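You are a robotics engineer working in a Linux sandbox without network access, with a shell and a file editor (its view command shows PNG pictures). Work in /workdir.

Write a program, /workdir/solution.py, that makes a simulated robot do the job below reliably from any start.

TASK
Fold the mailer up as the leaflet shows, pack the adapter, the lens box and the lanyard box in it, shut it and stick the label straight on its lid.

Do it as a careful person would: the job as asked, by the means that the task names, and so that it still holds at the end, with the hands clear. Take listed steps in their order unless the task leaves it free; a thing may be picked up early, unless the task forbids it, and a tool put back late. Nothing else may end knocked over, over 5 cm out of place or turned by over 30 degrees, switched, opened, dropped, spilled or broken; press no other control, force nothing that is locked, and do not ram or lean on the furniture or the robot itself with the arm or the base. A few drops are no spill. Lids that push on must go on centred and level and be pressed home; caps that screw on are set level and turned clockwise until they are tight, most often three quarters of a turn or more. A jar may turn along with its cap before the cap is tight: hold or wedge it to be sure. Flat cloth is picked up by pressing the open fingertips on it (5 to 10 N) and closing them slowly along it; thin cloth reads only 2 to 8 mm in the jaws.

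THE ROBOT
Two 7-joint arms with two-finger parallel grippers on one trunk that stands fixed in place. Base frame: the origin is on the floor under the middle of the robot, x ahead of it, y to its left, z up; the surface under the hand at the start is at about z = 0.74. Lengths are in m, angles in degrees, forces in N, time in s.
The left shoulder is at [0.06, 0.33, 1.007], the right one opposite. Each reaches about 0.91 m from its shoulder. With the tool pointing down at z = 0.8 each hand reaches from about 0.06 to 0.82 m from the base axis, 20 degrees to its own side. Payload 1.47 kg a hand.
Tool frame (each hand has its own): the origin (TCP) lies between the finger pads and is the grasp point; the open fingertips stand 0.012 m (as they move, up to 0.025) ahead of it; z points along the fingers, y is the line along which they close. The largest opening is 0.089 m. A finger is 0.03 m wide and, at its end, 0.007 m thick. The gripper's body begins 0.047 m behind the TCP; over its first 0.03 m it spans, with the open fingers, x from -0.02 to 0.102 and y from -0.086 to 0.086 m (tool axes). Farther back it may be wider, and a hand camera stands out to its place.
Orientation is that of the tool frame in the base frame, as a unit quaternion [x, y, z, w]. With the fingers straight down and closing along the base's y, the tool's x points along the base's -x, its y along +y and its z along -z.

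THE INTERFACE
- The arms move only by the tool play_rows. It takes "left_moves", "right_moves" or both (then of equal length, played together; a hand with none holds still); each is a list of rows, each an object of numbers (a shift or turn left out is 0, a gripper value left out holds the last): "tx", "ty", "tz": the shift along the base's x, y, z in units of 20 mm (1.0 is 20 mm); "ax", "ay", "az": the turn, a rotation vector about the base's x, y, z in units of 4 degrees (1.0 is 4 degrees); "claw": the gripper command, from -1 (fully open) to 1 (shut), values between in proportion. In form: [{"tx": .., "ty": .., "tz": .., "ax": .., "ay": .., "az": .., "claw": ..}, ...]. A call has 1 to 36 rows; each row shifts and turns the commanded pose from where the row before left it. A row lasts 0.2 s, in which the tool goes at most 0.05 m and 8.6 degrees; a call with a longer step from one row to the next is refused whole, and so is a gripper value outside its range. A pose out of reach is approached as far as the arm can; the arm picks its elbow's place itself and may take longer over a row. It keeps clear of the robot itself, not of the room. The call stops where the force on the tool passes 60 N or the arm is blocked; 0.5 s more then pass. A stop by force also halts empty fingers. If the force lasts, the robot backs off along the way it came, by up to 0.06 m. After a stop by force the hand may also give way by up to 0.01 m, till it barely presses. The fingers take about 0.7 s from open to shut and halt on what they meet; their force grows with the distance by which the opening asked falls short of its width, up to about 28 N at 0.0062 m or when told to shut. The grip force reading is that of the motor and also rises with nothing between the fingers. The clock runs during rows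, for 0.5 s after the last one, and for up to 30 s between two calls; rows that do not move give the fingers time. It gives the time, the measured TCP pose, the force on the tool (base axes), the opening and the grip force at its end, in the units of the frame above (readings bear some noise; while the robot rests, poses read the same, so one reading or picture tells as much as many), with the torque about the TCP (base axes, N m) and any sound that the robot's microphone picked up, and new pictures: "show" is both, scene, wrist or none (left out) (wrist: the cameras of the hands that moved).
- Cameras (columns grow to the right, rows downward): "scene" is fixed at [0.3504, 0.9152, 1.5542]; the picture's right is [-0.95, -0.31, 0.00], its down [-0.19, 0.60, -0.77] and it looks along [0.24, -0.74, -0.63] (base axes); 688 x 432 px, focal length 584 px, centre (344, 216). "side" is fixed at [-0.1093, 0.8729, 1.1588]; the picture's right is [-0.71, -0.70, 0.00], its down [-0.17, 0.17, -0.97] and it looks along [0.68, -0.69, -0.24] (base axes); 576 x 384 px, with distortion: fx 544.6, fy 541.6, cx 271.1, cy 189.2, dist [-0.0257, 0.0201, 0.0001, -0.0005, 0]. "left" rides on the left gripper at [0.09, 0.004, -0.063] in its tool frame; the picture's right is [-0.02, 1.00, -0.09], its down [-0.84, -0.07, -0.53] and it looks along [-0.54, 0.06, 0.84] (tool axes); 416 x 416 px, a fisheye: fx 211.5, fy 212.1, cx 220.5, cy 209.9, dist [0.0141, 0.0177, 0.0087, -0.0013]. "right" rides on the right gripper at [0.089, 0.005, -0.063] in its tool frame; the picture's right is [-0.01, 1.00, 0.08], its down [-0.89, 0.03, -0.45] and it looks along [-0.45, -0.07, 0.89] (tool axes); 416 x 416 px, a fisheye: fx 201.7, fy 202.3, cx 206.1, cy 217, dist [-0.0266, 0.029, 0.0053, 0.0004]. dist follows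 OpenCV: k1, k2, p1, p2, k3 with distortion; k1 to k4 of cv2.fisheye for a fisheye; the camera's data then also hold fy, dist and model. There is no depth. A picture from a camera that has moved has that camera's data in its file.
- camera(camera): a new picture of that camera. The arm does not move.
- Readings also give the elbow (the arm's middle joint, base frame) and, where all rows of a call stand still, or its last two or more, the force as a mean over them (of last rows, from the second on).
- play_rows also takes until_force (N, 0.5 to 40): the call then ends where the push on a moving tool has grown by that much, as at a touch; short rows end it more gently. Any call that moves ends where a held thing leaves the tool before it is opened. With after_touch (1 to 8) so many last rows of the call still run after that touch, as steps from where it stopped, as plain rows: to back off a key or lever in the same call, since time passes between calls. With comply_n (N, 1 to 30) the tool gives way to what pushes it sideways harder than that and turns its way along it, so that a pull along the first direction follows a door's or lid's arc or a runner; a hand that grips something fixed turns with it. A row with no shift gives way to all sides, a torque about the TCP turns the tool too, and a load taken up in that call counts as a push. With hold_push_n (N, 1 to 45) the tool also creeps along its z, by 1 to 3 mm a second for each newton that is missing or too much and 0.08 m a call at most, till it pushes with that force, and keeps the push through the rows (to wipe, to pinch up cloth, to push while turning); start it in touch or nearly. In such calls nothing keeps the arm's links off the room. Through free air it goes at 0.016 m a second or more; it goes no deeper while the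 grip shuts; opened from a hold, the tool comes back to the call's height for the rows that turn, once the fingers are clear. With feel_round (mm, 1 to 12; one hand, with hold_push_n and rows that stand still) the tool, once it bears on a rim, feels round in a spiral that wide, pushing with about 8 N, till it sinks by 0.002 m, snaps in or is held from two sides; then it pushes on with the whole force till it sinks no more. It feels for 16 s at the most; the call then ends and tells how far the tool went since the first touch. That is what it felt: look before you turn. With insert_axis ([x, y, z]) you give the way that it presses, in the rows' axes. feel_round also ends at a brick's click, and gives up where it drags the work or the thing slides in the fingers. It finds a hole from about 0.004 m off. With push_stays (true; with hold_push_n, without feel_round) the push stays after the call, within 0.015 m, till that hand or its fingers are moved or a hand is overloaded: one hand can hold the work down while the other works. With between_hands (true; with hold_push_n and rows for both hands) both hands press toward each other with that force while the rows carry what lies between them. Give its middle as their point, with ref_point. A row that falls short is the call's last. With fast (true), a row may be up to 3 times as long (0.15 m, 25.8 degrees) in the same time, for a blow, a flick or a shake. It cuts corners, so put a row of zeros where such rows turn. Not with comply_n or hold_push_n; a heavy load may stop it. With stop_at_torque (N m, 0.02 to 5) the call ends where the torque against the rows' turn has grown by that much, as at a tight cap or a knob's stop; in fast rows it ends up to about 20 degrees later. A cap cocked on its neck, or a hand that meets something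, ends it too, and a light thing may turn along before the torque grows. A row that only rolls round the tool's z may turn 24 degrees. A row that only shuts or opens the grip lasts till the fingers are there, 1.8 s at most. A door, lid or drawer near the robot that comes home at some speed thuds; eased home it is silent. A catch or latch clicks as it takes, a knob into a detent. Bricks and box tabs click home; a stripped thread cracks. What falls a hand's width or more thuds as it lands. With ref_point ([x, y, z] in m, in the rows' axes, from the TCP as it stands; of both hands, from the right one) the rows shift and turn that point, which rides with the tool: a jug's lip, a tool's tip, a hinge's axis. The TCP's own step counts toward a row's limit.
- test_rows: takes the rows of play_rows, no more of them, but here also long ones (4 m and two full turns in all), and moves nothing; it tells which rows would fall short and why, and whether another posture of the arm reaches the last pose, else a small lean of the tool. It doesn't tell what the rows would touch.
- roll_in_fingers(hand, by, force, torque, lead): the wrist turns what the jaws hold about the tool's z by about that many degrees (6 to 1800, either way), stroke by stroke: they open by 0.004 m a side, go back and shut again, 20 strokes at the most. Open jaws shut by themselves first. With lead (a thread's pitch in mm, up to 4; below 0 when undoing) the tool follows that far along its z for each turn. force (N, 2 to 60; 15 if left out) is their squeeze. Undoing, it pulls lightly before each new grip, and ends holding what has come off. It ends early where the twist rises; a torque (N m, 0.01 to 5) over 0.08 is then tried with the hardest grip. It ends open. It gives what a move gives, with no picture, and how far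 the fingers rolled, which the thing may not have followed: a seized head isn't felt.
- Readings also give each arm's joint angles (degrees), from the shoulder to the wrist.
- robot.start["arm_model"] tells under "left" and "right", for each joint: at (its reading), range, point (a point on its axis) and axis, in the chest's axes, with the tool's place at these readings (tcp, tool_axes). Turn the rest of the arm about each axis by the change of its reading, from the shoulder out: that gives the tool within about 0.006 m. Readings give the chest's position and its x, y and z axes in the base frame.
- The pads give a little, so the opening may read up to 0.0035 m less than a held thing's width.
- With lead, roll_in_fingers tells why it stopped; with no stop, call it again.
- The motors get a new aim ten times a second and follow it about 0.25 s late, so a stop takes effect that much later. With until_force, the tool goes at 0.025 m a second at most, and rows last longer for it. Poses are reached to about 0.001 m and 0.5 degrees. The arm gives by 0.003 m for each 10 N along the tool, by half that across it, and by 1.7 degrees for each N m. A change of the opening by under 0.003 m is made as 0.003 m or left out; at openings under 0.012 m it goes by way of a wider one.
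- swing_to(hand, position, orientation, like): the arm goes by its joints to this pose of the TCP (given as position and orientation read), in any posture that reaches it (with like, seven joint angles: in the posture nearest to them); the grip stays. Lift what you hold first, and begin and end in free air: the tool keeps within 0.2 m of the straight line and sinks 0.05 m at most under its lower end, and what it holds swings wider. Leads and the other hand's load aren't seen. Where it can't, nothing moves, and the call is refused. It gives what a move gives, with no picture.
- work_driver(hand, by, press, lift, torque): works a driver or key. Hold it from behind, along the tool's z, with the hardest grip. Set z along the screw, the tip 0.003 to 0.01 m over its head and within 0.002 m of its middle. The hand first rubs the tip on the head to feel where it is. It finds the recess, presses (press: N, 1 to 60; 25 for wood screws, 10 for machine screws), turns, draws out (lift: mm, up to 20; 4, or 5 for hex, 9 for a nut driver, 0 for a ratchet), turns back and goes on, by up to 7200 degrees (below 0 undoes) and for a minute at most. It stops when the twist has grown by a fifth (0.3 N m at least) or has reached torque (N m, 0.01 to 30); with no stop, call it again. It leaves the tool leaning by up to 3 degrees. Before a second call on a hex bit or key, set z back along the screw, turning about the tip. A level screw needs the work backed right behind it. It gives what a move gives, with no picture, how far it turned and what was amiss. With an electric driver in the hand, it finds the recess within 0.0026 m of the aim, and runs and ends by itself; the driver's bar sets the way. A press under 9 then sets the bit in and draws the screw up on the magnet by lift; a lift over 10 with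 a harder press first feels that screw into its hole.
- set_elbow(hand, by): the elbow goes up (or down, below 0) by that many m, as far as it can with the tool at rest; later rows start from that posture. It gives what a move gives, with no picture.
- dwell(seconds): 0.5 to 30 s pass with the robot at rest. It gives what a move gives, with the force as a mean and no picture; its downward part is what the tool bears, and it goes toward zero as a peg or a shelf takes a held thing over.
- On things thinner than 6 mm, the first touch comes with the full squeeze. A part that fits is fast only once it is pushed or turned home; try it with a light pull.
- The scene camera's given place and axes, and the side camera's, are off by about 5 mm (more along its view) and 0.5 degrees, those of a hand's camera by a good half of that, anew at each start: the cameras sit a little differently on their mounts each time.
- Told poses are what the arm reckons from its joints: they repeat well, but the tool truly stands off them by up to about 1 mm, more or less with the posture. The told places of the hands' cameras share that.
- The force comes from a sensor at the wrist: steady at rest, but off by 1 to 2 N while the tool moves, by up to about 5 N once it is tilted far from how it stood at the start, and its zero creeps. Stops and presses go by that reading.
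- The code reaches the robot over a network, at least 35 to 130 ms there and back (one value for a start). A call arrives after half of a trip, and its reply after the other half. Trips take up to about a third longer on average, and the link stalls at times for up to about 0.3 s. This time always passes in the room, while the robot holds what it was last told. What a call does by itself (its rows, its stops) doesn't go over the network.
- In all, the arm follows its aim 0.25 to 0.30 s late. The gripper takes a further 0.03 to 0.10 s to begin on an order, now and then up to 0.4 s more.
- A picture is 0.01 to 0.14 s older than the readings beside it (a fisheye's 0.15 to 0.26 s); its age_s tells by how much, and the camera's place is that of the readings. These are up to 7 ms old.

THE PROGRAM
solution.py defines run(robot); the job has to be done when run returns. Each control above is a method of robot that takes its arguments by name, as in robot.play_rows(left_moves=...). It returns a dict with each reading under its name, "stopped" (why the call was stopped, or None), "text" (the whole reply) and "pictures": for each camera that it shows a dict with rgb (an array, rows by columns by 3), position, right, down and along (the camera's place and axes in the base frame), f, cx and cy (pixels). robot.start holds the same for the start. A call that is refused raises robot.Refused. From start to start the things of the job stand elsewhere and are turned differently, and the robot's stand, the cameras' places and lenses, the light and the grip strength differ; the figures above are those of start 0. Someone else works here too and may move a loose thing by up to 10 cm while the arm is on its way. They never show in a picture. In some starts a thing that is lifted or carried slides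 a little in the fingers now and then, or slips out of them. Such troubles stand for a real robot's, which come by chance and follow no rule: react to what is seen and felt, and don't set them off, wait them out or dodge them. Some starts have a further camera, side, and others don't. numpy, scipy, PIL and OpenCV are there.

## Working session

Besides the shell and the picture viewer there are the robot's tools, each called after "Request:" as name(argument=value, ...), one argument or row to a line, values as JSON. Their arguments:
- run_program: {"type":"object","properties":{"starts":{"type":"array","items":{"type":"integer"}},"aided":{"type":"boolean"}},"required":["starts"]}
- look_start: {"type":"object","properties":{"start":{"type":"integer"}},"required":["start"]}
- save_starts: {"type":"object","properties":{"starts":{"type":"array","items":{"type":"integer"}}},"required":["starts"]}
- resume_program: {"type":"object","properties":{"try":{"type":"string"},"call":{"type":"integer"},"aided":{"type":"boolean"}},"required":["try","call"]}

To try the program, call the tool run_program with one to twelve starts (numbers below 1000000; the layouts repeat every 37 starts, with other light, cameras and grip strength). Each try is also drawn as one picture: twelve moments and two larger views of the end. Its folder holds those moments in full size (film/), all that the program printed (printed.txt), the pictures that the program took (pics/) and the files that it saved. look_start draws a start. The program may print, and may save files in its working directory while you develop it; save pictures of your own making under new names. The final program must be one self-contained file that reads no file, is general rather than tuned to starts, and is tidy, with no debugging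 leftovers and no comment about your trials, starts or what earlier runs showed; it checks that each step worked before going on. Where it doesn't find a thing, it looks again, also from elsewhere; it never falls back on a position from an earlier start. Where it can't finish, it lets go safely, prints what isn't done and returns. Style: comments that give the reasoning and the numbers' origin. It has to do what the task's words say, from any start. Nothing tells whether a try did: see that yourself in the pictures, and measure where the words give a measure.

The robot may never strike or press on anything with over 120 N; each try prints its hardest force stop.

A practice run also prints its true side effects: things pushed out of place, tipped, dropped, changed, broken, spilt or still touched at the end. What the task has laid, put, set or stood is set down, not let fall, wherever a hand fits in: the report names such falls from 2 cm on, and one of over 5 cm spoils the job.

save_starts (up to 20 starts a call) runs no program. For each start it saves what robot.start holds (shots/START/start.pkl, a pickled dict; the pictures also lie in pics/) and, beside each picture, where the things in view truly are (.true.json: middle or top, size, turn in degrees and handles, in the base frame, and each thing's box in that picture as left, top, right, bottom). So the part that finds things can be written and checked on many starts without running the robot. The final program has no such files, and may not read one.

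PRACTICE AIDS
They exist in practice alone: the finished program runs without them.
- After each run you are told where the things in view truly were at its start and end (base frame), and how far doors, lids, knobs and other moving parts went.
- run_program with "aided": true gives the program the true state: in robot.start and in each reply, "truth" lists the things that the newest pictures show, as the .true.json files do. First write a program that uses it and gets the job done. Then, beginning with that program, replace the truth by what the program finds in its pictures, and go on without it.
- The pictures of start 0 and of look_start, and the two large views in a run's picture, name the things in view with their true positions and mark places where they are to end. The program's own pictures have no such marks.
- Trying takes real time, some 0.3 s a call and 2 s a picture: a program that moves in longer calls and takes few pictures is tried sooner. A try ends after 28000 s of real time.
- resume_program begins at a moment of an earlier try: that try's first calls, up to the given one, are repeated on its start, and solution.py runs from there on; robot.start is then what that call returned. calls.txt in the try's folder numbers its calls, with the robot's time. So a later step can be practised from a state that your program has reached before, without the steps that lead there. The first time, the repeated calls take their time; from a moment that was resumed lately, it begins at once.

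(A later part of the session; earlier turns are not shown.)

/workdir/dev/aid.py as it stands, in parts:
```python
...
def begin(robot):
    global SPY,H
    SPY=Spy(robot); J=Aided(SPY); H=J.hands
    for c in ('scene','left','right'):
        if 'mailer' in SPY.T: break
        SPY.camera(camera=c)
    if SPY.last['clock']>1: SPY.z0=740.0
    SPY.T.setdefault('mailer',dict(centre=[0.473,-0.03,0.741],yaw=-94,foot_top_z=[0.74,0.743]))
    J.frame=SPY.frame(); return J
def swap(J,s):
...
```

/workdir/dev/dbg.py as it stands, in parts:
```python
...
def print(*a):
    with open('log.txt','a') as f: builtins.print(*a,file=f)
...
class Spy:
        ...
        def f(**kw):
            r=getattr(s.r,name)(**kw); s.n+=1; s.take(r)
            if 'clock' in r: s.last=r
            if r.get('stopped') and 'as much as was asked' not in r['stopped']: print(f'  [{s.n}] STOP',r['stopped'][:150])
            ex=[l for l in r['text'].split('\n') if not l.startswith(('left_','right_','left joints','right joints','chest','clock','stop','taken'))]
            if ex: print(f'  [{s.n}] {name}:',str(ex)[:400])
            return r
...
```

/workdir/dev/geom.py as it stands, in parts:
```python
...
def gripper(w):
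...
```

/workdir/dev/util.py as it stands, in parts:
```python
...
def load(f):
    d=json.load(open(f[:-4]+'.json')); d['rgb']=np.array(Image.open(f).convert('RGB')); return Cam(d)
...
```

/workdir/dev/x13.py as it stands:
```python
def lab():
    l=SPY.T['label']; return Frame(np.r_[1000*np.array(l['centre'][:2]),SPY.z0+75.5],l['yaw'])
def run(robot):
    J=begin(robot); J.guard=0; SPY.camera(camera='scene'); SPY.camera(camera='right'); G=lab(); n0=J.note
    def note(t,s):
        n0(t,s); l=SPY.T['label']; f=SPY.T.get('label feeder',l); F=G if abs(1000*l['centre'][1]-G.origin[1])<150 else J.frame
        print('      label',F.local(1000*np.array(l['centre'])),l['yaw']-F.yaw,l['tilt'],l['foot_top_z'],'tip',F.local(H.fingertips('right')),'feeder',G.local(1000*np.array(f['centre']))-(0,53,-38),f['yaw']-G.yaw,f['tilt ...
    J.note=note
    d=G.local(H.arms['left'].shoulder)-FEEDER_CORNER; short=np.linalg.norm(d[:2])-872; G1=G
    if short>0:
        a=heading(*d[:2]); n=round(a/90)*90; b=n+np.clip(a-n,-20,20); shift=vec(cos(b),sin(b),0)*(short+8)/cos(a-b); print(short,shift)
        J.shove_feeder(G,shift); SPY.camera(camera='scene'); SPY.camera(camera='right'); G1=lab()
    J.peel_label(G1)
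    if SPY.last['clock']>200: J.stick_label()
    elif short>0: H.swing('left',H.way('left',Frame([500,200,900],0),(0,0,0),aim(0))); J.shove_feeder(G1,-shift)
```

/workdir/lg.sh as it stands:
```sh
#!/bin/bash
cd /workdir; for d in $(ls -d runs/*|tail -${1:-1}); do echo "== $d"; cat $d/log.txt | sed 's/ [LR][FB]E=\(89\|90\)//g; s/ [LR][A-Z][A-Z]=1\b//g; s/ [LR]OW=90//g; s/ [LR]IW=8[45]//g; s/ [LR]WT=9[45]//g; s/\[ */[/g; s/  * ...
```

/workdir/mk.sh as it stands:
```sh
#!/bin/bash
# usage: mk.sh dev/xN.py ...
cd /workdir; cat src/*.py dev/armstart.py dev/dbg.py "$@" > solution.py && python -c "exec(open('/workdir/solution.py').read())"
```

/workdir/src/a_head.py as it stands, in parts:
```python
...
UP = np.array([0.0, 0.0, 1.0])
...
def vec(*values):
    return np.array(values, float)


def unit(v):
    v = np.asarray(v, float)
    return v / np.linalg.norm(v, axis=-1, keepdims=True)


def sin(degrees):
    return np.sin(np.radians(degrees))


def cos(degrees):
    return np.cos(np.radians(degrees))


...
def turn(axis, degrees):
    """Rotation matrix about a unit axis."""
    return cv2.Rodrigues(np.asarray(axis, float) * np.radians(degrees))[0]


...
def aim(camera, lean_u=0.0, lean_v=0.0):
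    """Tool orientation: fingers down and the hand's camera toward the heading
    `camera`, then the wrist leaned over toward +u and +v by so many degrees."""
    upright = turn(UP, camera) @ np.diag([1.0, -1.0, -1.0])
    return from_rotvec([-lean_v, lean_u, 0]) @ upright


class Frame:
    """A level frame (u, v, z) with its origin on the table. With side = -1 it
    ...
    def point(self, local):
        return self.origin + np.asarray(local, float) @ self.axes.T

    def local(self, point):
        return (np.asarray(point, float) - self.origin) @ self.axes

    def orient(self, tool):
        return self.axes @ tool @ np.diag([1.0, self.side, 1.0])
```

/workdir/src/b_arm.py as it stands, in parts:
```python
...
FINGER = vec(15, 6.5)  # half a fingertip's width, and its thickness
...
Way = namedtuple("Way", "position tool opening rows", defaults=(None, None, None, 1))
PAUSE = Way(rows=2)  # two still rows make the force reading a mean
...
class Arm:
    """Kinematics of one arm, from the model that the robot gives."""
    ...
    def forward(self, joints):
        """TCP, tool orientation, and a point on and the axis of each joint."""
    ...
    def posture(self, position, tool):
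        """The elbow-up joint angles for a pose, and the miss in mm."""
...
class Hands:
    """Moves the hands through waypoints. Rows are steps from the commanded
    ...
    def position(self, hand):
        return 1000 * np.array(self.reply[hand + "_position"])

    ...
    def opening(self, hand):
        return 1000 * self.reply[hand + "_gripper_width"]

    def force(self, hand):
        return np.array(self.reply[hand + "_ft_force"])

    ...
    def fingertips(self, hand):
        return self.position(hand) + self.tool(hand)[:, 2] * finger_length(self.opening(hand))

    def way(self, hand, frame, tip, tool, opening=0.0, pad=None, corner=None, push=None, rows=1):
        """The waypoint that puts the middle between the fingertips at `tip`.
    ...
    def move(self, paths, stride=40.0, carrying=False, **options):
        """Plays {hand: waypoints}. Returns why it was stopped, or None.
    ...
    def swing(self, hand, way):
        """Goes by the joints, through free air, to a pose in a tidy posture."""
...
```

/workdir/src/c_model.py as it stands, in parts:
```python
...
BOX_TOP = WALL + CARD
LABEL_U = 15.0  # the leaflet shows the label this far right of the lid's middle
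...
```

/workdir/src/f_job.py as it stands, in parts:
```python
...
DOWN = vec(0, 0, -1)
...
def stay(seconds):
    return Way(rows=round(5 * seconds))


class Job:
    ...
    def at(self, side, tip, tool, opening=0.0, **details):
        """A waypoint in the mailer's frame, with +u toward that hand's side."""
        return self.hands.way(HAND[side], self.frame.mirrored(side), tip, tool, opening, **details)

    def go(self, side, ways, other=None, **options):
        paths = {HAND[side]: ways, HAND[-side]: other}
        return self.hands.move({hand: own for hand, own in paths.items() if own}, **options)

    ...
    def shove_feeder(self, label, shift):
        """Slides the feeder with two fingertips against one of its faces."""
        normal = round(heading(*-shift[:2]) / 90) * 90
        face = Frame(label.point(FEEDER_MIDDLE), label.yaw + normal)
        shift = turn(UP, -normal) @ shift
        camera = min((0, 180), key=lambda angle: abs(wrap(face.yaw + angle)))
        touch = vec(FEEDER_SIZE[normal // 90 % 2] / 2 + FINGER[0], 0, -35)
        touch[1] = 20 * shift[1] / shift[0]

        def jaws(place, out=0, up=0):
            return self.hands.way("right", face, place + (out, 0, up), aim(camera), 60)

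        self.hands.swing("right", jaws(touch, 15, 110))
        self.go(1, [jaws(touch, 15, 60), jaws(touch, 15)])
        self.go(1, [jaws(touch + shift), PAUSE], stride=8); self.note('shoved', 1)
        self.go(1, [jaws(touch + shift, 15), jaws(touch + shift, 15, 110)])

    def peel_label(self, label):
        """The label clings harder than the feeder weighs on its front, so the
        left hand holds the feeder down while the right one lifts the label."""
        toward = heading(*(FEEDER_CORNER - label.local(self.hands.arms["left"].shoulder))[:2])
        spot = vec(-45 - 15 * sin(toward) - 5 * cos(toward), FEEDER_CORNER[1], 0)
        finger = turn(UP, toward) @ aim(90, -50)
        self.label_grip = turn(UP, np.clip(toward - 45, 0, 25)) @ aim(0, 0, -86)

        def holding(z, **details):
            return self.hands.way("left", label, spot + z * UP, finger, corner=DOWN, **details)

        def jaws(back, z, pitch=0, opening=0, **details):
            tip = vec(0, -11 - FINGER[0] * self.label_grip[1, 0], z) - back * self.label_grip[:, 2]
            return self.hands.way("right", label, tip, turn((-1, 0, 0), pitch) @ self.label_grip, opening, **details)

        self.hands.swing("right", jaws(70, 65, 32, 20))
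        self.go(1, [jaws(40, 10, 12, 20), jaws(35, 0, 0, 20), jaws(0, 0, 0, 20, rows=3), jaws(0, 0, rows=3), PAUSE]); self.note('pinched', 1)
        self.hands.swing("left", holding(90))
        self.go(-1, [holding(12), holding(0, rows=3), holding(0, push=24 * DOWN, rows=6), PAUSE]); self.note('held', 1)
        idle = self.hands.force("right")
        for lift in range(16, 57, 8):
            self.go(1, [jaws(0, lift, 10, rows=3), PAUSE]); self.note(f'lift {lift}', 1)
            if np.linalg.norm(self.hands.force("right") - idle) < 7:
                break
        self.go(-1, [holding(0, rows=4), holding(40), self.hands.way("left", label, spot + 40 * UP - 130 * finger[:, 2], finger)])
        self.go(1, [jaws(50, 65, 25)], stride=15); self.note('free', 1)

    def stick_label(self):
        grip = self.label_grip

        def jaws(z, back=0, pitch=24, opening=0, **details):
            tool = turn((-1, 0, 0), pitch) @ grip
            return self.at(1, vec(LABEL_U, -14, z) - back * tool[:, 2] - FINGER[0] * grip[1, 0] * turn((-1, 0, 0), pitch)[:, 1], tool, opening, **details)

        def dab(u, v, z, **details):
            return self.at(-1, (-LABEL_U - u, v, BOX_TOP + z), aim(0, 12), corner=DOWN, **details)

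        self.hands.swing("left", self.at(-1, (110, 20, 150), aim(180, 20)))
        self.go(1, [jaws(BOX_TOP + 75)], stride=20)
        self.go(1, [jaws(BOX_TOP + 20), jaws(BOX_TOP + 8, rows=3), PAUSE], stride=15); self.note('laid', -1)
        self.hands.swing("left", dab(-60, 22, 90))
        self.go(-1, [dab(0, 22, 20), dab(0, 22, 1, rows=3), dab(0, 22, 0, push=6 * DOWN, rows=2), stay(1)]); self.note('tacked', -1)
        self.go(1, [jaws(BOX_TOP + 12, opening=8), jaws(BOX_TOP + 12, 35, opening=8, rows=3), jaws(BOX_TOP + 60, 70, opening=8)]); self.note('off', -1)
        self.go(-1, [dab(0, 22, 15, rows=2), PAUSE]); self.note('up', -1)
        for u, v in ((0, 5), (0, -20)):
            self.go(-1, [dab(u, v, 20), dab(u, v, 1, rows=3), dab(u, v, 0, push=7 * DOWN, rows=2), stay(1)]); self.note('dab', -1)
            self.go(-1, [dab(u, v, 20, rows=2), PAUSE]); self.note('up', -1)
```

```bash
cd /workdir && ./lg.sh | sed 's/ [A-Z][A-Z]*=[0-9]*//g'
```

```text
== runs/047_start0
5 321.2 pinched L [-169 22 121] w45 [-0.3 -0.3 0. ] R [307 136 76] w0 [0.1 -0.9 0.1] M[0.473, -0.03, 0.741] y-94.0 t0 lid=92 tuck=88
 label [125.4 69.5 -75.5] 197.0 180 [0.74, 0.74] tip [-0. -17.4 0.4] feeder [10.6 -3.2 -0.5] 9.0 0
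8 329.1 held L [268 193 51] w0 [-0.4 -0.3 0. ] R [306 137 75] w0 [0.2 -0.9 -0.3] M[0.473, -0.03, 0.741] y-94.0 t0 lid=92 tuck=88
 label [125.4 69.5 -75.5] 197.0 180 [0.74, 0.74] tip [-0.6 -17.1 -0.5] feeder [10.6 -3.2 -0.5] 9.0 0
10 330.7 lift 16 L [268 193 51] w0 [-0.2 -0.3 -0.1] R [306 136 92] w0 [0. -0.7 -0.3] M[0.473, -0.03, 0.741] y-94.0 t0 lid=92 tuck=88
 label [125.4 69.5 -75.5] 197.0 180 [0.74, 0.74] tip [-0.8 -17.5 16.1] feeder [10.6 -3.2 -0.5] 9.0 0
13 335.8 free L [200 123 199] w0 [-0.2 -0.3 0.1] R [302 87 144] w0 [0.4 -0.9 0.4] M[0.473, -0.03, 0.741] y-94.0 t0 lid=92 tuck=88
 label [125.4 69.5 -75.5] 197.0 180 [0.74, 0.74] tip [20. -62.8 68.8] feeder [10.6 -3.2 -0.5] 9.0 0
17 346.8 laid L [-109 20 150] w0 [0. -0.6 -0.1] R [15 -19 71] w0 [0.3 -0.9 0. ] M[0.473, -0.03, 0.741] y-94.0 t0 lid=92 tuck=88
 label [125.4 69.5 -75.5] 197.0 180 [0.74, 0.74] tip [-180.2 -295.2 -4.4] feeder [10.6 -3.2 -0.5] 9.0 0
20 354.8 tacked L [30 21 62] w0 [0.2 -0.8 3.3] R [15 -19 71] w0 [0.2 -0.9 0. ] M[0.473, -0.03, 0.741] y-94.0 t0 lid=92 tuck=88
 label [125.4 69.5 -75.5] 197.0 180 [0.74, 0.74] tip [-180.2 -295.2 -4.3] feeder [10.6 -3.2 -0.5] 9.0 0
22 356.8 off L [30 21 62] w0 [-0.2 -1.2 4.5] R [44 -76 153] w8 [0.1 -0.9 -0.1] M[0.473, -0.03, 0.741] y-94.0 t0 lid=92 tuck=88
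 label [125.4 69.5 -75.5] 197.0 180 [0.74, 0.74] tip [-127.1 -329.9 77.4] feeder [10.6 -3.2 -0.5] 9.0 0
24 358.2 up L [31 22 79] w0 [-0.3 -0.3 0.1] R [44 -75 153] w8 [0.3 -1.1 -0.1] M[0.473, -0.03, 0.741] y-94.0 t0 lid=92 tuck=88
 label [125.4 69.5 -75.5] 197.0 180 [0.74, 0.74] tip [-127.5 -329.6 77.4] feeder [10.6 -3.2 -0.5] 9.0 0
26 361.0 dab L [30 4 62] w0 [-0.7 -0.4 3.1] R [44 -75 153] w8 [0.3 -1.1 -0.3] M[0.473, -0.03, 0.741] y-94.0 t0 lid=92 tuck=88
 label [125.4 69.5 -75.5] 197.0 180 [0.74, 0.74] tip [-127.5 -329.6 77.5] feeder [10.6 -3.2 -0.5] 9.0 0
28 362.5 up L [31 5 84] w0 [0. -0.3 -0.2] R [44 -75 153] w8 [0.1 -1. -0.1] M[0.473, -0.03, 0.741] y-94.0 t0 lid=92 tuck=88
 label [125.4 69.5 -75.5] 197.0 180 [0.74, 0.74] tip [-127.5 -329.6 77.4] feeder [10.6 -3.2 -0.5] 9.0 0
30 365.3 dab L [31 -21 60] w0 [0.8 0.5 2.3] R [45 -74 153] w8 [0.4 -1. -0.4] M[0.472, -0.029, 0.741] y-94.0 t0 lid=92 tuck=88
 label [125.4 69.5 -75.5] 197.0 180 [0.74, 0.74] tip [-127.5 -329.6 77.4] feeder [10.6 -3.2 -0.5] 9.0 0
32 366.8 up L [31 -18 84] w0 [-0.1 -0.5 -0.2] R [45 -73 153] w8 [0.4 -1. 0. ] M[0.471, -0.029, 0.741] y-94.0 t0 lid=92 tuck=88
 label [125.4 69.5 -75.5] 197.0 180 [0.74, 0.74] tip [-127.5 -329.6 77.4] feeder [10.6 -3.2 -0.5] 9.0 0
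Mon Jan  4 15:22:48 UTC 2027
```

```bash
cd /workdir; ls runs/047_start0/film runs/047_start0/pics | grep -v json | head -40; sed -n 205,216p runs/047_start0/calls.txt | cut -c1-300
```

```text
runs/047_start0/film:
00_311s.png
01_311s.png
02_314s.png
03_314s.png
04_314s.png
05_331s.png
06_331s.png
07_352s.png
08_352s.png
09_352s.png
10_367s.png
11_367s.png

runs/047_start0/pics:
251_scene.png
252_right.png
255_right.png
258_right.png
261_right.png
264_right.png
268_left.png
272_left.png
274_left.png
276_left.png
278_left.png
280_left.png
282_left.png
284_left.png
205 311.1 s camera
206 311.2 s camera
207 313.6 s play_rows
208 313.6 s camera
209 313.7 s camera
210 317.1 s swing_to
211 321.2 s play_rows
212 321.2 s camera
213 325.9 s swing_to
214 329.1 s play_rows
215 329.1 s camera
216 330.7 s play_rows
```

View /workdir/runs/047_start0/film.png

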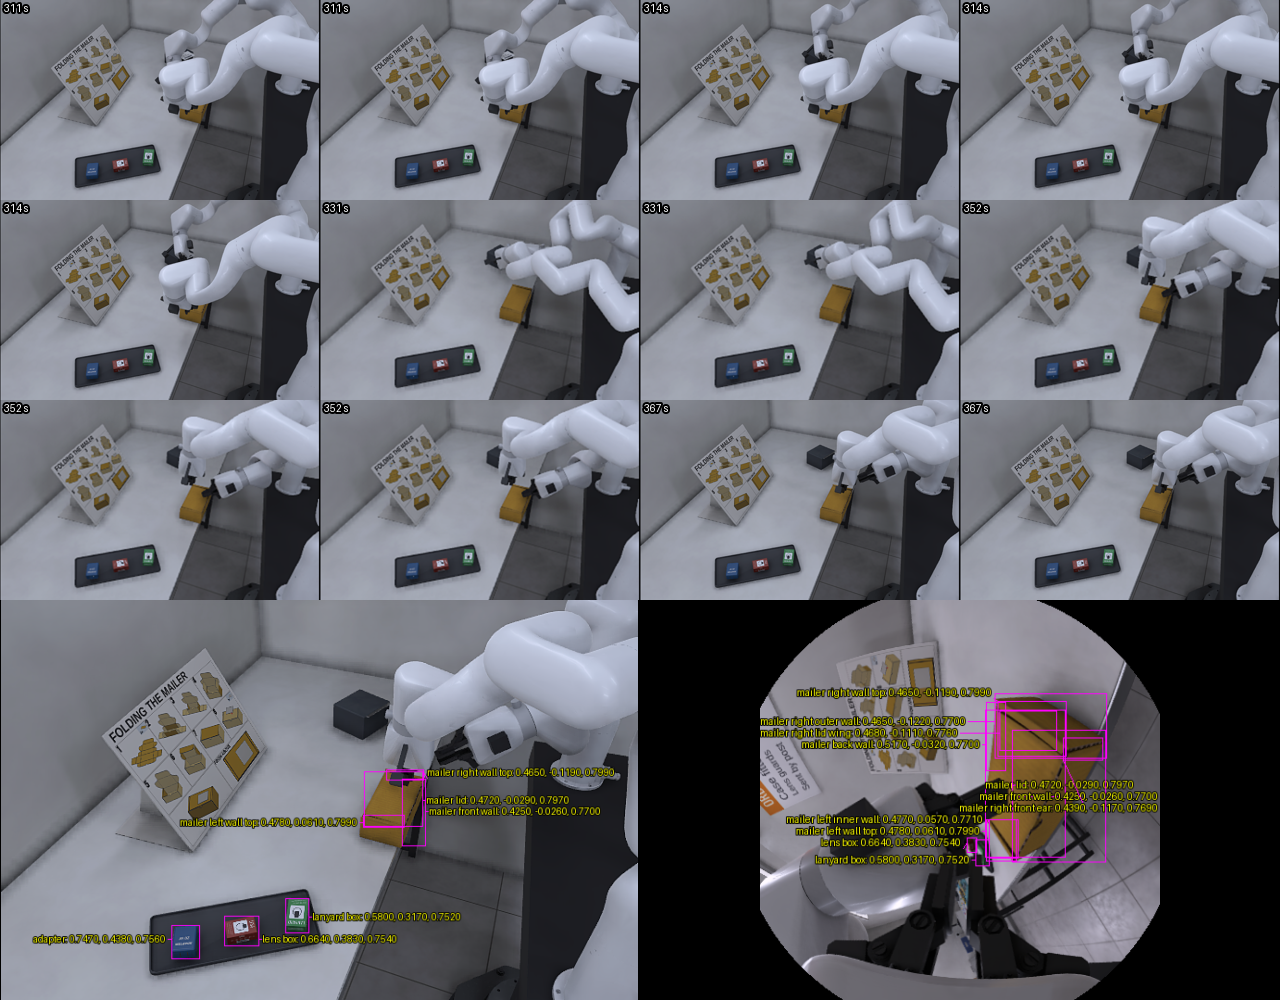

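```bash
cd /workdir && cat runs/047_start0/pics/252_right.json | head -c 900; echo; cat > /tmp/r.py <<'E'
import sys,pickle,json; sys.path.insert(0,'dev')
exec(open('dev/geom.py').read())
np.set_printoptions(precision=0,suppress=True,linewidth=200)
st=pickle.load(open(f'shots/0/start.pkl','rb')); A=Arm(st,'right')
F=Frame([473,-30,740],-94); G=Frame([601,-356,815.5],-122)
t0=F.orient(aim(90,45,25)); q0,e=A.posture(F.point((150,80,90))-24*t0[:,2],t0)
g=turn(UP,25)@aim(0,0,-86); t1=G.orient(turn((-1,0,0),32)@g); q1,e1=A.posture(G.point(vec(0,-17,65)-70*g[:,2])-24*t1[:,2],t1)
print(q0,q1,e,e1)
for t in np.linspace(0,1,11):
    p,R,_,_=A.forward(q0+(q1-q0)*t); out=[]
    for k,P in gripper(0).items():
        Q=G.local(P@R.T+p); d=np.linalg.norm(np.maximum(np.abs(Q-(0,40,-37))-(60,70,37),0),axis=1).min(); out.append((round(d),k))
    print(round(t,1),G.local(p),sorted(out)[:2])
E
python /tmp/r.py
```

```text
{"position": [0.6816, -0.2418, 0.8457], "right": [-0.2261, -0.648, -0.7272], "down": [-0.6735, -0.4354, 0.5973], "along": [-0.7038, 0.6249, -0.3379], "f": 201.7, "cx": 206.1, "cy": 217.0, "fy": 202.3, "dist": [-0.0266, 0.029, 0.0053, 0.0004], "model": "fisheye", "age_s": 0.236}
[ -4.  34.   0.  98.  44.  82. -20.] [  1.   3.  -0. 170.   3. -50. 105.] 0.0001369117091448132 0.00017589648655354126
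0.0 [-104. -124.   29.] [(34, 'body'), (49, 'link+')]
0.1 [ -80. -107.   -5.] [(6, 'cam'), (19, 'body')]
0.2 [-54. -89. -30.] [(0, 'cam'), (13, 'body')]
0.3 [-26. -72. -44.] [(0, 'cam'), (1, 'body')]
0.4 [ -2. -57. -49.] [(0, 'body'), (0, 'cam')]
0.5 [ 18. -46. -43.] [(0, 'body'), (0, 'finger+')]
0.6 [ 32. -40. -29.] [(0, 'finger+'), (0, 'finger-')]
0.7 [ 40. -41.  -8.] [(0, 'finger+'), (0, 'finger-')]
0.8 [ 43. -50.  18.] [(0, 'finger+'), (0, 'finger-')]
0.9 [ 42. -69.  49.] [(34, 'finger+'), (36, 'finger-')]
1.0 [ 40. -98.  83.] [(78, 'finger+'), (80, 'finger-')]
```

```bash
cd /workdir
python - <<'E'
s=open('src/b_arm.py').read()
s=s.rstrip('\n')+'''

    def raised(self, hand, way):
        """The pose high above `way` with the fingers pointing down, and as far
        outward as the reach requires."""
        outward = (way.position - self.arms[hand].shoulder) * (1, 1, 0)
        lean = np.interp(np.linalg.norm(outward), (620, 880), (0, 55))
        along = unit(outward) * sin(lean) - UP * cos(lean)
        righting = Rotation.align_vectors([along], [way.tool[:, 2]])[0].as_matrix()
        return Way(way.position + UP * max(0, self.ceiling - way.position[2]), righting @ way.tool)

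    def travel(self, hand, way):
        """Goes up, across and down to a pose. Between upright poses a swing
        stays level, whereas between leaning ones it may dip by 80 mm."""
        self.move({hand: [self.raised(hand, self.command[hand])]})
        self.swing(hand, self.raised(hand, way))
        return self.move({hand: [way]})

'''
open('src/b_arm.py','w').write(s)
s=open('src/f_job.py').read()
s=s.replace('''self.hands.swing("right", jaws(touch, 15, 110))
        self.go(1, [jaws(touch, 15, 60), jaws(touch, 15)])''','''self.hands.travel("right", jaws(touch, 15, 70))
        self.go(1, [jaws(touch, 15)])''')
a=s.index('        self.label_grip = turn'); b=s.index('    def stick_label')
s=s[:a]+'''        skew = np.clip(toward - 45, 0, 25)
        bend = turn((-1, 0, 0), 25)
        self.label_grip = tool = bend @ turn(UP, skew) @ aim(0, 0, -90)
        self.label_tip = tip = vec(0, LABEL_HINGE, 0) + bend @ vec(0, -1 - FINGER[0] * sin(skew), 0)

        def holding(z, back=0, **details):
            return self.hands.way("left", label, spot + z * UP - back * finger[:, 2], finger, corner=DOWN, **details)

        def jaws(back, z, opening=0, **details):
            return self.hands.way("right", label, tip + z * UP - back * tool[:, 2], tool, opening, **details)

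        self.hands.travel("right", jaws(75, 0, 34))
        self.go(1, [jaws(0, 0, 34, rows=4), jaws(0, 0, rows=4), PAUSE]); self.note('pinched', 1)
        self.hands.travel("left", holding(25))
        self.go(-1, [holding(0, rows=4), holding(0, push=24 * DOWN, rows=6), PAUSE]); self.note('held', 1)
        idle = self.hands.force("right")
        for lift in range(16, 57, 8):
            self.go(1, [jaws(0, lift, rows=3), PAUSE]); self.note(f'lift {lift}', 1)
            if np.linalg.norm(self.hands.force("right") - idle) < 7:
                break
        self.go(-1, [holding(0, rows=4), holding(30), holding(30, 130)])
        self.go(1, [jaws(50, 45)], stride=15); self.note('free', 1)

    def stick_label(self):
        tool = self.label_grip

        def jaws(z, back=0, opening=0, **details):
            return self.at(1, self.label_tip + (LABEL_U, 0, BOX_TOP + z) - back * tool[:, 2], tool, opening, **details)

        def dab(u, v, z, **details):
            return self.at(-1, (-LABEL_U - u, v, BOX_TOP + z), aim(180), **details)

        self.hands.travel("left", self.at(-1, (110, 20, 150), aim(180, 20)))
        self.go(1, [jaws(75)], stride=20)
        self.go(1, [jaws(25), jaws(8, rows=3), PAUSE], stride=15); self.note('laid', -1)
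        self.hands.travel("left", self.at(-1, (60, 22, 140), aim(90)))
        dab = lambda u, v, z, **details: self.at(-1, (-LABEL_U - u, v, BOX_TOP + z), aim(0, 0, 10), **details)
        self.go(-1, [dab(0, 22, 20), dab(0, 22, 1, rows=3), dab(0, 22, 0, push=6 * DOWN, rows=2), stay(1)]); self.note('tacked', -1)
        self.go(1, [jaws(12, opening=8), jaws(12, 35, opening=8, rows=3), jaws(60, 70, opening=8)]); self.note('off', -1)
        self.go(-1, [dab(0, 22, 15, rows=2), PAUSE]); self.note('up', -1)
        for u, v in ((0, 5), (0, -20)):
            self.go(-1, [dab(u, v, 20), dab(u, v, 1, rows=3), dab(u, v, 0, push=7 * DOWN, rows=2), stay(1)]); self.note('dab', -1)
            self.go(-1, [dab(u, v, 20, rows=2), PAUSE]); self.note('up', -1)
'''
open('src/f_job.py','w').write(s)
E
echo 'LABEL_HINGE = -10.0  # the part that stands out over the peeling bar bends here' >> src/c_model.py
sed -i 's/    J.frame=SPY.frame(); return J/    J.frame=SPY.frame(); H.ceiling=SPY.z0+160; return J/' dev/aid.py
sed -i 's/        n0(t,s); l=SPY/        SPY.camera(camera=HAND[s]); l=SPY/; s/print(.      label.,/print(SPY.n,t,H.force("left"),H.force("right"),H.opening("right"),"label",/' dev/x13.py
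./mk.sh dev/aid.py dev/x13.py
```

```text
(no output)
```

Request:
resume_program(
  try="033_start0",
  call=207,
  aided=true,
)

```text
start 0: the program ran to its end; ended at 381 s after 47 calls; force stops 0; side effects: none; picture: runs/048_start0/film.png
truly, at the start (base frame, m): mailer middle [0.585, -0.047, 0.741], turned -89.0 degrees; adapter middle [0.747, 0.438, 0.756], turned 23.0 degrees; mailer inside top [0.589, -0.047, 0.743], turned -89.0 degrees; lens box middle [0.664, 0.383, 0.754], turned 123.0 degrees; lanyard box middle [0.58, 0.317, 0.752], turned 15.0 degrees; label middle [0.601, -0.356, 0.815], turned -122.0 degrees; mailer front wall middle [0.509, -0.048, 0.741], turned to 0.0 degrees (shut 90.0, open 0.0); mailer right outer wall middle [0.586, -0.169, 0.741], turned to -0.0 degrees (shut 90.0, open 0.0); mailer right front ear middle [0.512, -0.158, 0.741], turned to -0.0 degrees (shut 90.0, open 0.0); mailer back wall middle [0.66, -0.045, 0.741], turned to -0.0 degrees (shut 90.0, open 0.0); mailer right wall top middle [0.587, -0.201, 0.741], turned to -0.0 degrees (shut 90.0, open 0.0); mailer right back ear middle [0.66, -0.155, 0.741], turned to 0.0 degrees (shut 90.0, open 0.0); mailer right inner wall middle [0.587, -0.233, 0.741], turned to -0.0 degrees (shut 90.0, open 0.0); mailer left front ear middle [0.509, 0.062, 0.741], turned to -0.0 degrees (shut 90.0, open 0.0); mailer left outer wall middle [0.583, 0.076, 0.741], turned to -0.0 degrees (shut 90.0, open 0.0); mailer lid middle [0.734, -0.044, 0.741], turned to -0.0 degrees (shut 90.0, open 0.0)
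truly, at the end (base frame, m): adapter middle [0.747, 0.438, 0.756], turned 23.0 degrees; lens box middle [0.664, 0.383, 0.754], turned 123.0 degrees; lanyard box middle [0.58, 0.317, 0.752], turned 15.0 degrees; label middle [0.598, -0.365, 0.815], turned -119.0 degrees; mailer lid middle [0.473, -0.03, 0.797], turned to 91.5 degrees (shut 90.0, open 0.0); mailer tuck flap middle [0.429, -0.027, 0.769], turned to 88.0 degrees (shut 90.0, open 0.0); mailer front wall middle [0.426, -0.027, 0.77], turned to 89.1 degrees (shut 90.0, open 0.0); mailer right wall top middle [0.467, -0.12, 0.799], turned to 94.8 degrees (shut 90.0, open 0.0); mailer right lid wing middle [0.469, -0.112, 0.776], turned to 90.7 degrees (shut 90.0, open 0.0); mailer back wall middle [0.519, -0.033, 0.77], turned to 91.3 degrees (shut 90.0, open 0.0); mailer right inner wall middle [0.467, -0.116, 0.77], turned to 84.5 degrees (shut 90.0, open 0.0); mailer right front ear middle [0.44, -0.118, 0.769], turned to 89.4 degrees (shut 90.0, open 0.0); mailer right outer wall middle [0.467, -0.123, 0.77], turned to 89.5 degrees (shut 90.0, open 0.0); mailer left wall top middle [0.479, 0.06, 0.799], turned to 94.3 degrees (shut 90.0, open 0.0); mailer left lid wing middle [0.48, 0.048, 0.776], turned to 99.3 degrees (shut 90.0, open 0.0); mailer left inner wall middle [0.479, 0.056, 0.771], turned to 85.0 degrees (shut 90.0, open 0.0)
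truly, parts that move: mailer front wall turns from 90 (shut) to 0 (open) degrees: 0 at the start, 0 to 89.1 on the way, 89.1 at the end; mailer right outer wall turns from 90 (shut) to 0 (open) degrees: -0 at the start, -0 to 89.5 on the way, 89.5 at the end; mailer right front ear turns from 90 (shut) to 0 (open) degrees: -0 at the start, -0 to 89.4 on the way, 89.4 at the end; mailer back wall turns from 90 (shut) to 0 (open) degrees: -0 at the start, -0 to 91.3 on the way, 91.3 at the end; mailer right wall top turns from 90 (shut) to 0 (open) degrees: -0 at the start, -0 to 94.8 on the way, 94.8 at the end; mailer right back ear turns from 90 (shut) to 0 (open) degrees: 0 at the start, 0 to 0 on the way, 0 at the end; mailer right inner wall turns from 90 (shut) to 0 (open) degrees: -0 at the start, -0 to 84.5 on the way, 84.5 at the end; mailer left front ear turns from 90 (shut) to 0 (open) degrees: -0 at the start, -0 to -0 on the way, -0 at the end
```

```bash
cd /workdir && ./lg.sh
```

```text
== runs/048_start0
7 pinched [-0.3 0.2 0.3] [1.9 -1.3 -0.1] 0.3 label [0.3 1.4 4.5] 0.0 0 [0.815, 0.824] tip [-0.8 -16.8 3. ] feeder [-0.2 0.5 -0.5] 0.0 0
12 held [-5. 6. 22.7] [1.5 -0.2 0. ] 0.3 label [0.3 1.4 4.5] 0.0 0 [0.815, 0.824] tip [-0.8 -16.9 3. ] feeder [-0.2 0.5 -0.5] 0.0 0
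14 lift 16 [-4.4 7. 23. ] [9.8 -1.8 -28.4] 0.8 label [-1.1 1.7 5.5] 0.0 1 [0.816, 0.827] tip [-2.1 -16.7 4.6] feeder [-1. -0. 0.5] 0.0 1
16 lift 24 [-7.6 9.9 24.2] [8.2 -2.4 -29.9] 2.4 label [-1.6 2.5 10.5] 2.0 4 [0.817, 0.835] tip [-1.2 -17.4 11.6] feeder [-0.2 0.5 4.5] 2.0 4
18 lift 32 [-7.8 9.8 24.5] [3.6 -2.7 -26.5] 3.5 label [-2.2 3.4 14.5] 3.0 6 [0.818, 0.842] tip [-0.2 -18.6 20.4] feeder [0.7 1.1 7.5] 3.0 6
 [19] STOP stopped in row 5 (right hand): the held thing left the tool
21 lift 40 [-8.5 -1.4 21.7] [-0.8 0.3 0.6] 0.0 label [10.6 2.1 -0.5] 4.0 0 [0.815, 0.816] tip [0.6 -15.9 43.4] feeder [6.5 1.3 -0.5] 4.0 0
24 free [-0.5 0.2 0. ] [-0.8 0. -0.1] 0.0 label [10.6 2.1 -0.5] 4.0 0 [0.815, 0.816] tip [21.9 -56.5 66.7] feeder [6.5 1.3 -0.5] 4.0 0
30 laid [-0.1 0.2 -0.2] [-1. -0.1 0.1] 0.0 label [10.6 2.1 -0.5] 4.0 0 [0.815, 0.816] tip [-180.5 -291.5 -5. ] feeder [6.5 1.3 -0.5] 4.0 0
35 tacked [-1. 0.7 4.7] [-1. -0.3 0.3] 0.0 label [10.6 2.1 -0.5] 4.0 0 [0.815, 0.816] tip [-180.4 -291.6 -4.8] feeder [6.5 1.3 -0.5] 4.0 0
37 off [-1.2 1.2 4.7] [-1. -0.2 -0.1] 8.0 label [10.6 2.1 -0.5] 4.0 0 [0.815, 0.816] tip [-126.2 -328.3 73.7] feeder [6.5 1.3 -0.5] 4.0 0
39 up [-0.3 0.1 -0.2] [-1.2 -0.2 0. ] 8.0 label [10.6 2.1 -0.5] 4.0 0 [0.815, 0.816] tip [-126.6 -327.9 73.7] feeder [6.5 1.3 -0.5] 4.0 0
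41 dab [-0.2 0. 3.8] [-0.9 -0.3 -0.1] 8.0 label [10.6 2.1 -0.5] 4.0 0 [0.815, 0.816] tip [-126.5 -328. 73.7] feeder [6.5 1.3 -0.5] 4.0 0
43 up [-0.2 0.2 -0.2] [-0.9 -0.2 -0.3] 8.0 label [10.6 2.1 -0.5] 4.0 0 [0.815, 0.816] tip [-126.6 -327.9 73.7] feeder [6.5 1.3 -0.5] 4.0 0
45 dab [-0.7 0.5 2.5] [-1.2 -0.3 0.3] 8.0 label [10.6 2.1 -0.5] 4.0 0 [0.815, 0.816] tip [-126.6 -327.9 73.7] feeder [6.5 1.3 -0.5] 4.0 0
47 up [-0.2 0. 0. ] [-0.9 -0.2 -0.1] 8.0 label [10.6 2.1 -0.5] 4.0 0 [0.815, 0.816] tip [-126.6 -327.9 73.7] feeder [6.5 1.3 -0.5] 4.0 0
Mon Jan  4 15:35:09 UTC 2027
```

```bash
cd /workdir
cat > dev/x14.py <<'E'
def lab():
    l=SPY.T['label']; return Frame(np.r_[1000*np.array(l['centre'][:2]),SPY.z0+75.5],l['yaw'])
def run(robot):
    J=begin(robot); J.guard=0; SPY.camera(camera='scene'); SPY.camera(camera='right'); G=lab()
    def note(t):
        SPY.camera(camera='right'); l=SPY.T['label']; f=SPY.T.get('label feeder',l)
        print(SPY.n,t,H.force("right")@G.axes,H.opening("right"),"label",G.local(1000*np.array(l['centre'])),l['yaw']-G.yaw,l['tilt'],'tip',G.local(H.fingertips('right')),'feeder',G.local(1000*np.array(f['centre']))-(0,53,-38),f['yaw']-G.yaw,f['tilt'])
    tool=aim(0,0,-70)
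    def w(p,back=0,o=0,**k): return H.way('right',G,vec(0,-11,0.3)+p-back*tool[:,2],tool,o,**k)
    p=vec(0,0,0)
    H.travel('right',w(p,75,34)); J.go(1,[w(p,0,34,rows=4),w(p,rows=4),PAUSE]); note('pinched'); f0=H.force('right')
    mode={-122:0,-67:1,-84:2,-52:3}[round(G.yaw)]; mode=0 if mode==0 and MODE0 else mode
    pre,step=[((0,0,14),(0,-1,0.3)),((0,-4,0),(0,-1,0)),((0,0,8),(0,0,1)),((0,0,14),(0,-1,0))][mode]
    p=p+pre; J.go(1,[w(p,rows=3),PAUSE]); note(f'pre {pre} {step}')
    for d in (12,18,26,36):
        q=p+d*vec(*step)
        J.go(1,[w(q),PAUSE],stride=49); note(f'tug {d}')
        if np.linalg.norm(H.force('right')-f0)<2.5: break
        if mode==2: J.go(1,[w(p,rows=6),PAUSE])
        else: p=q
MODE0=1
E
./mk.sh dev/aid.py dev/x14.py
```

```text
(no output)
```

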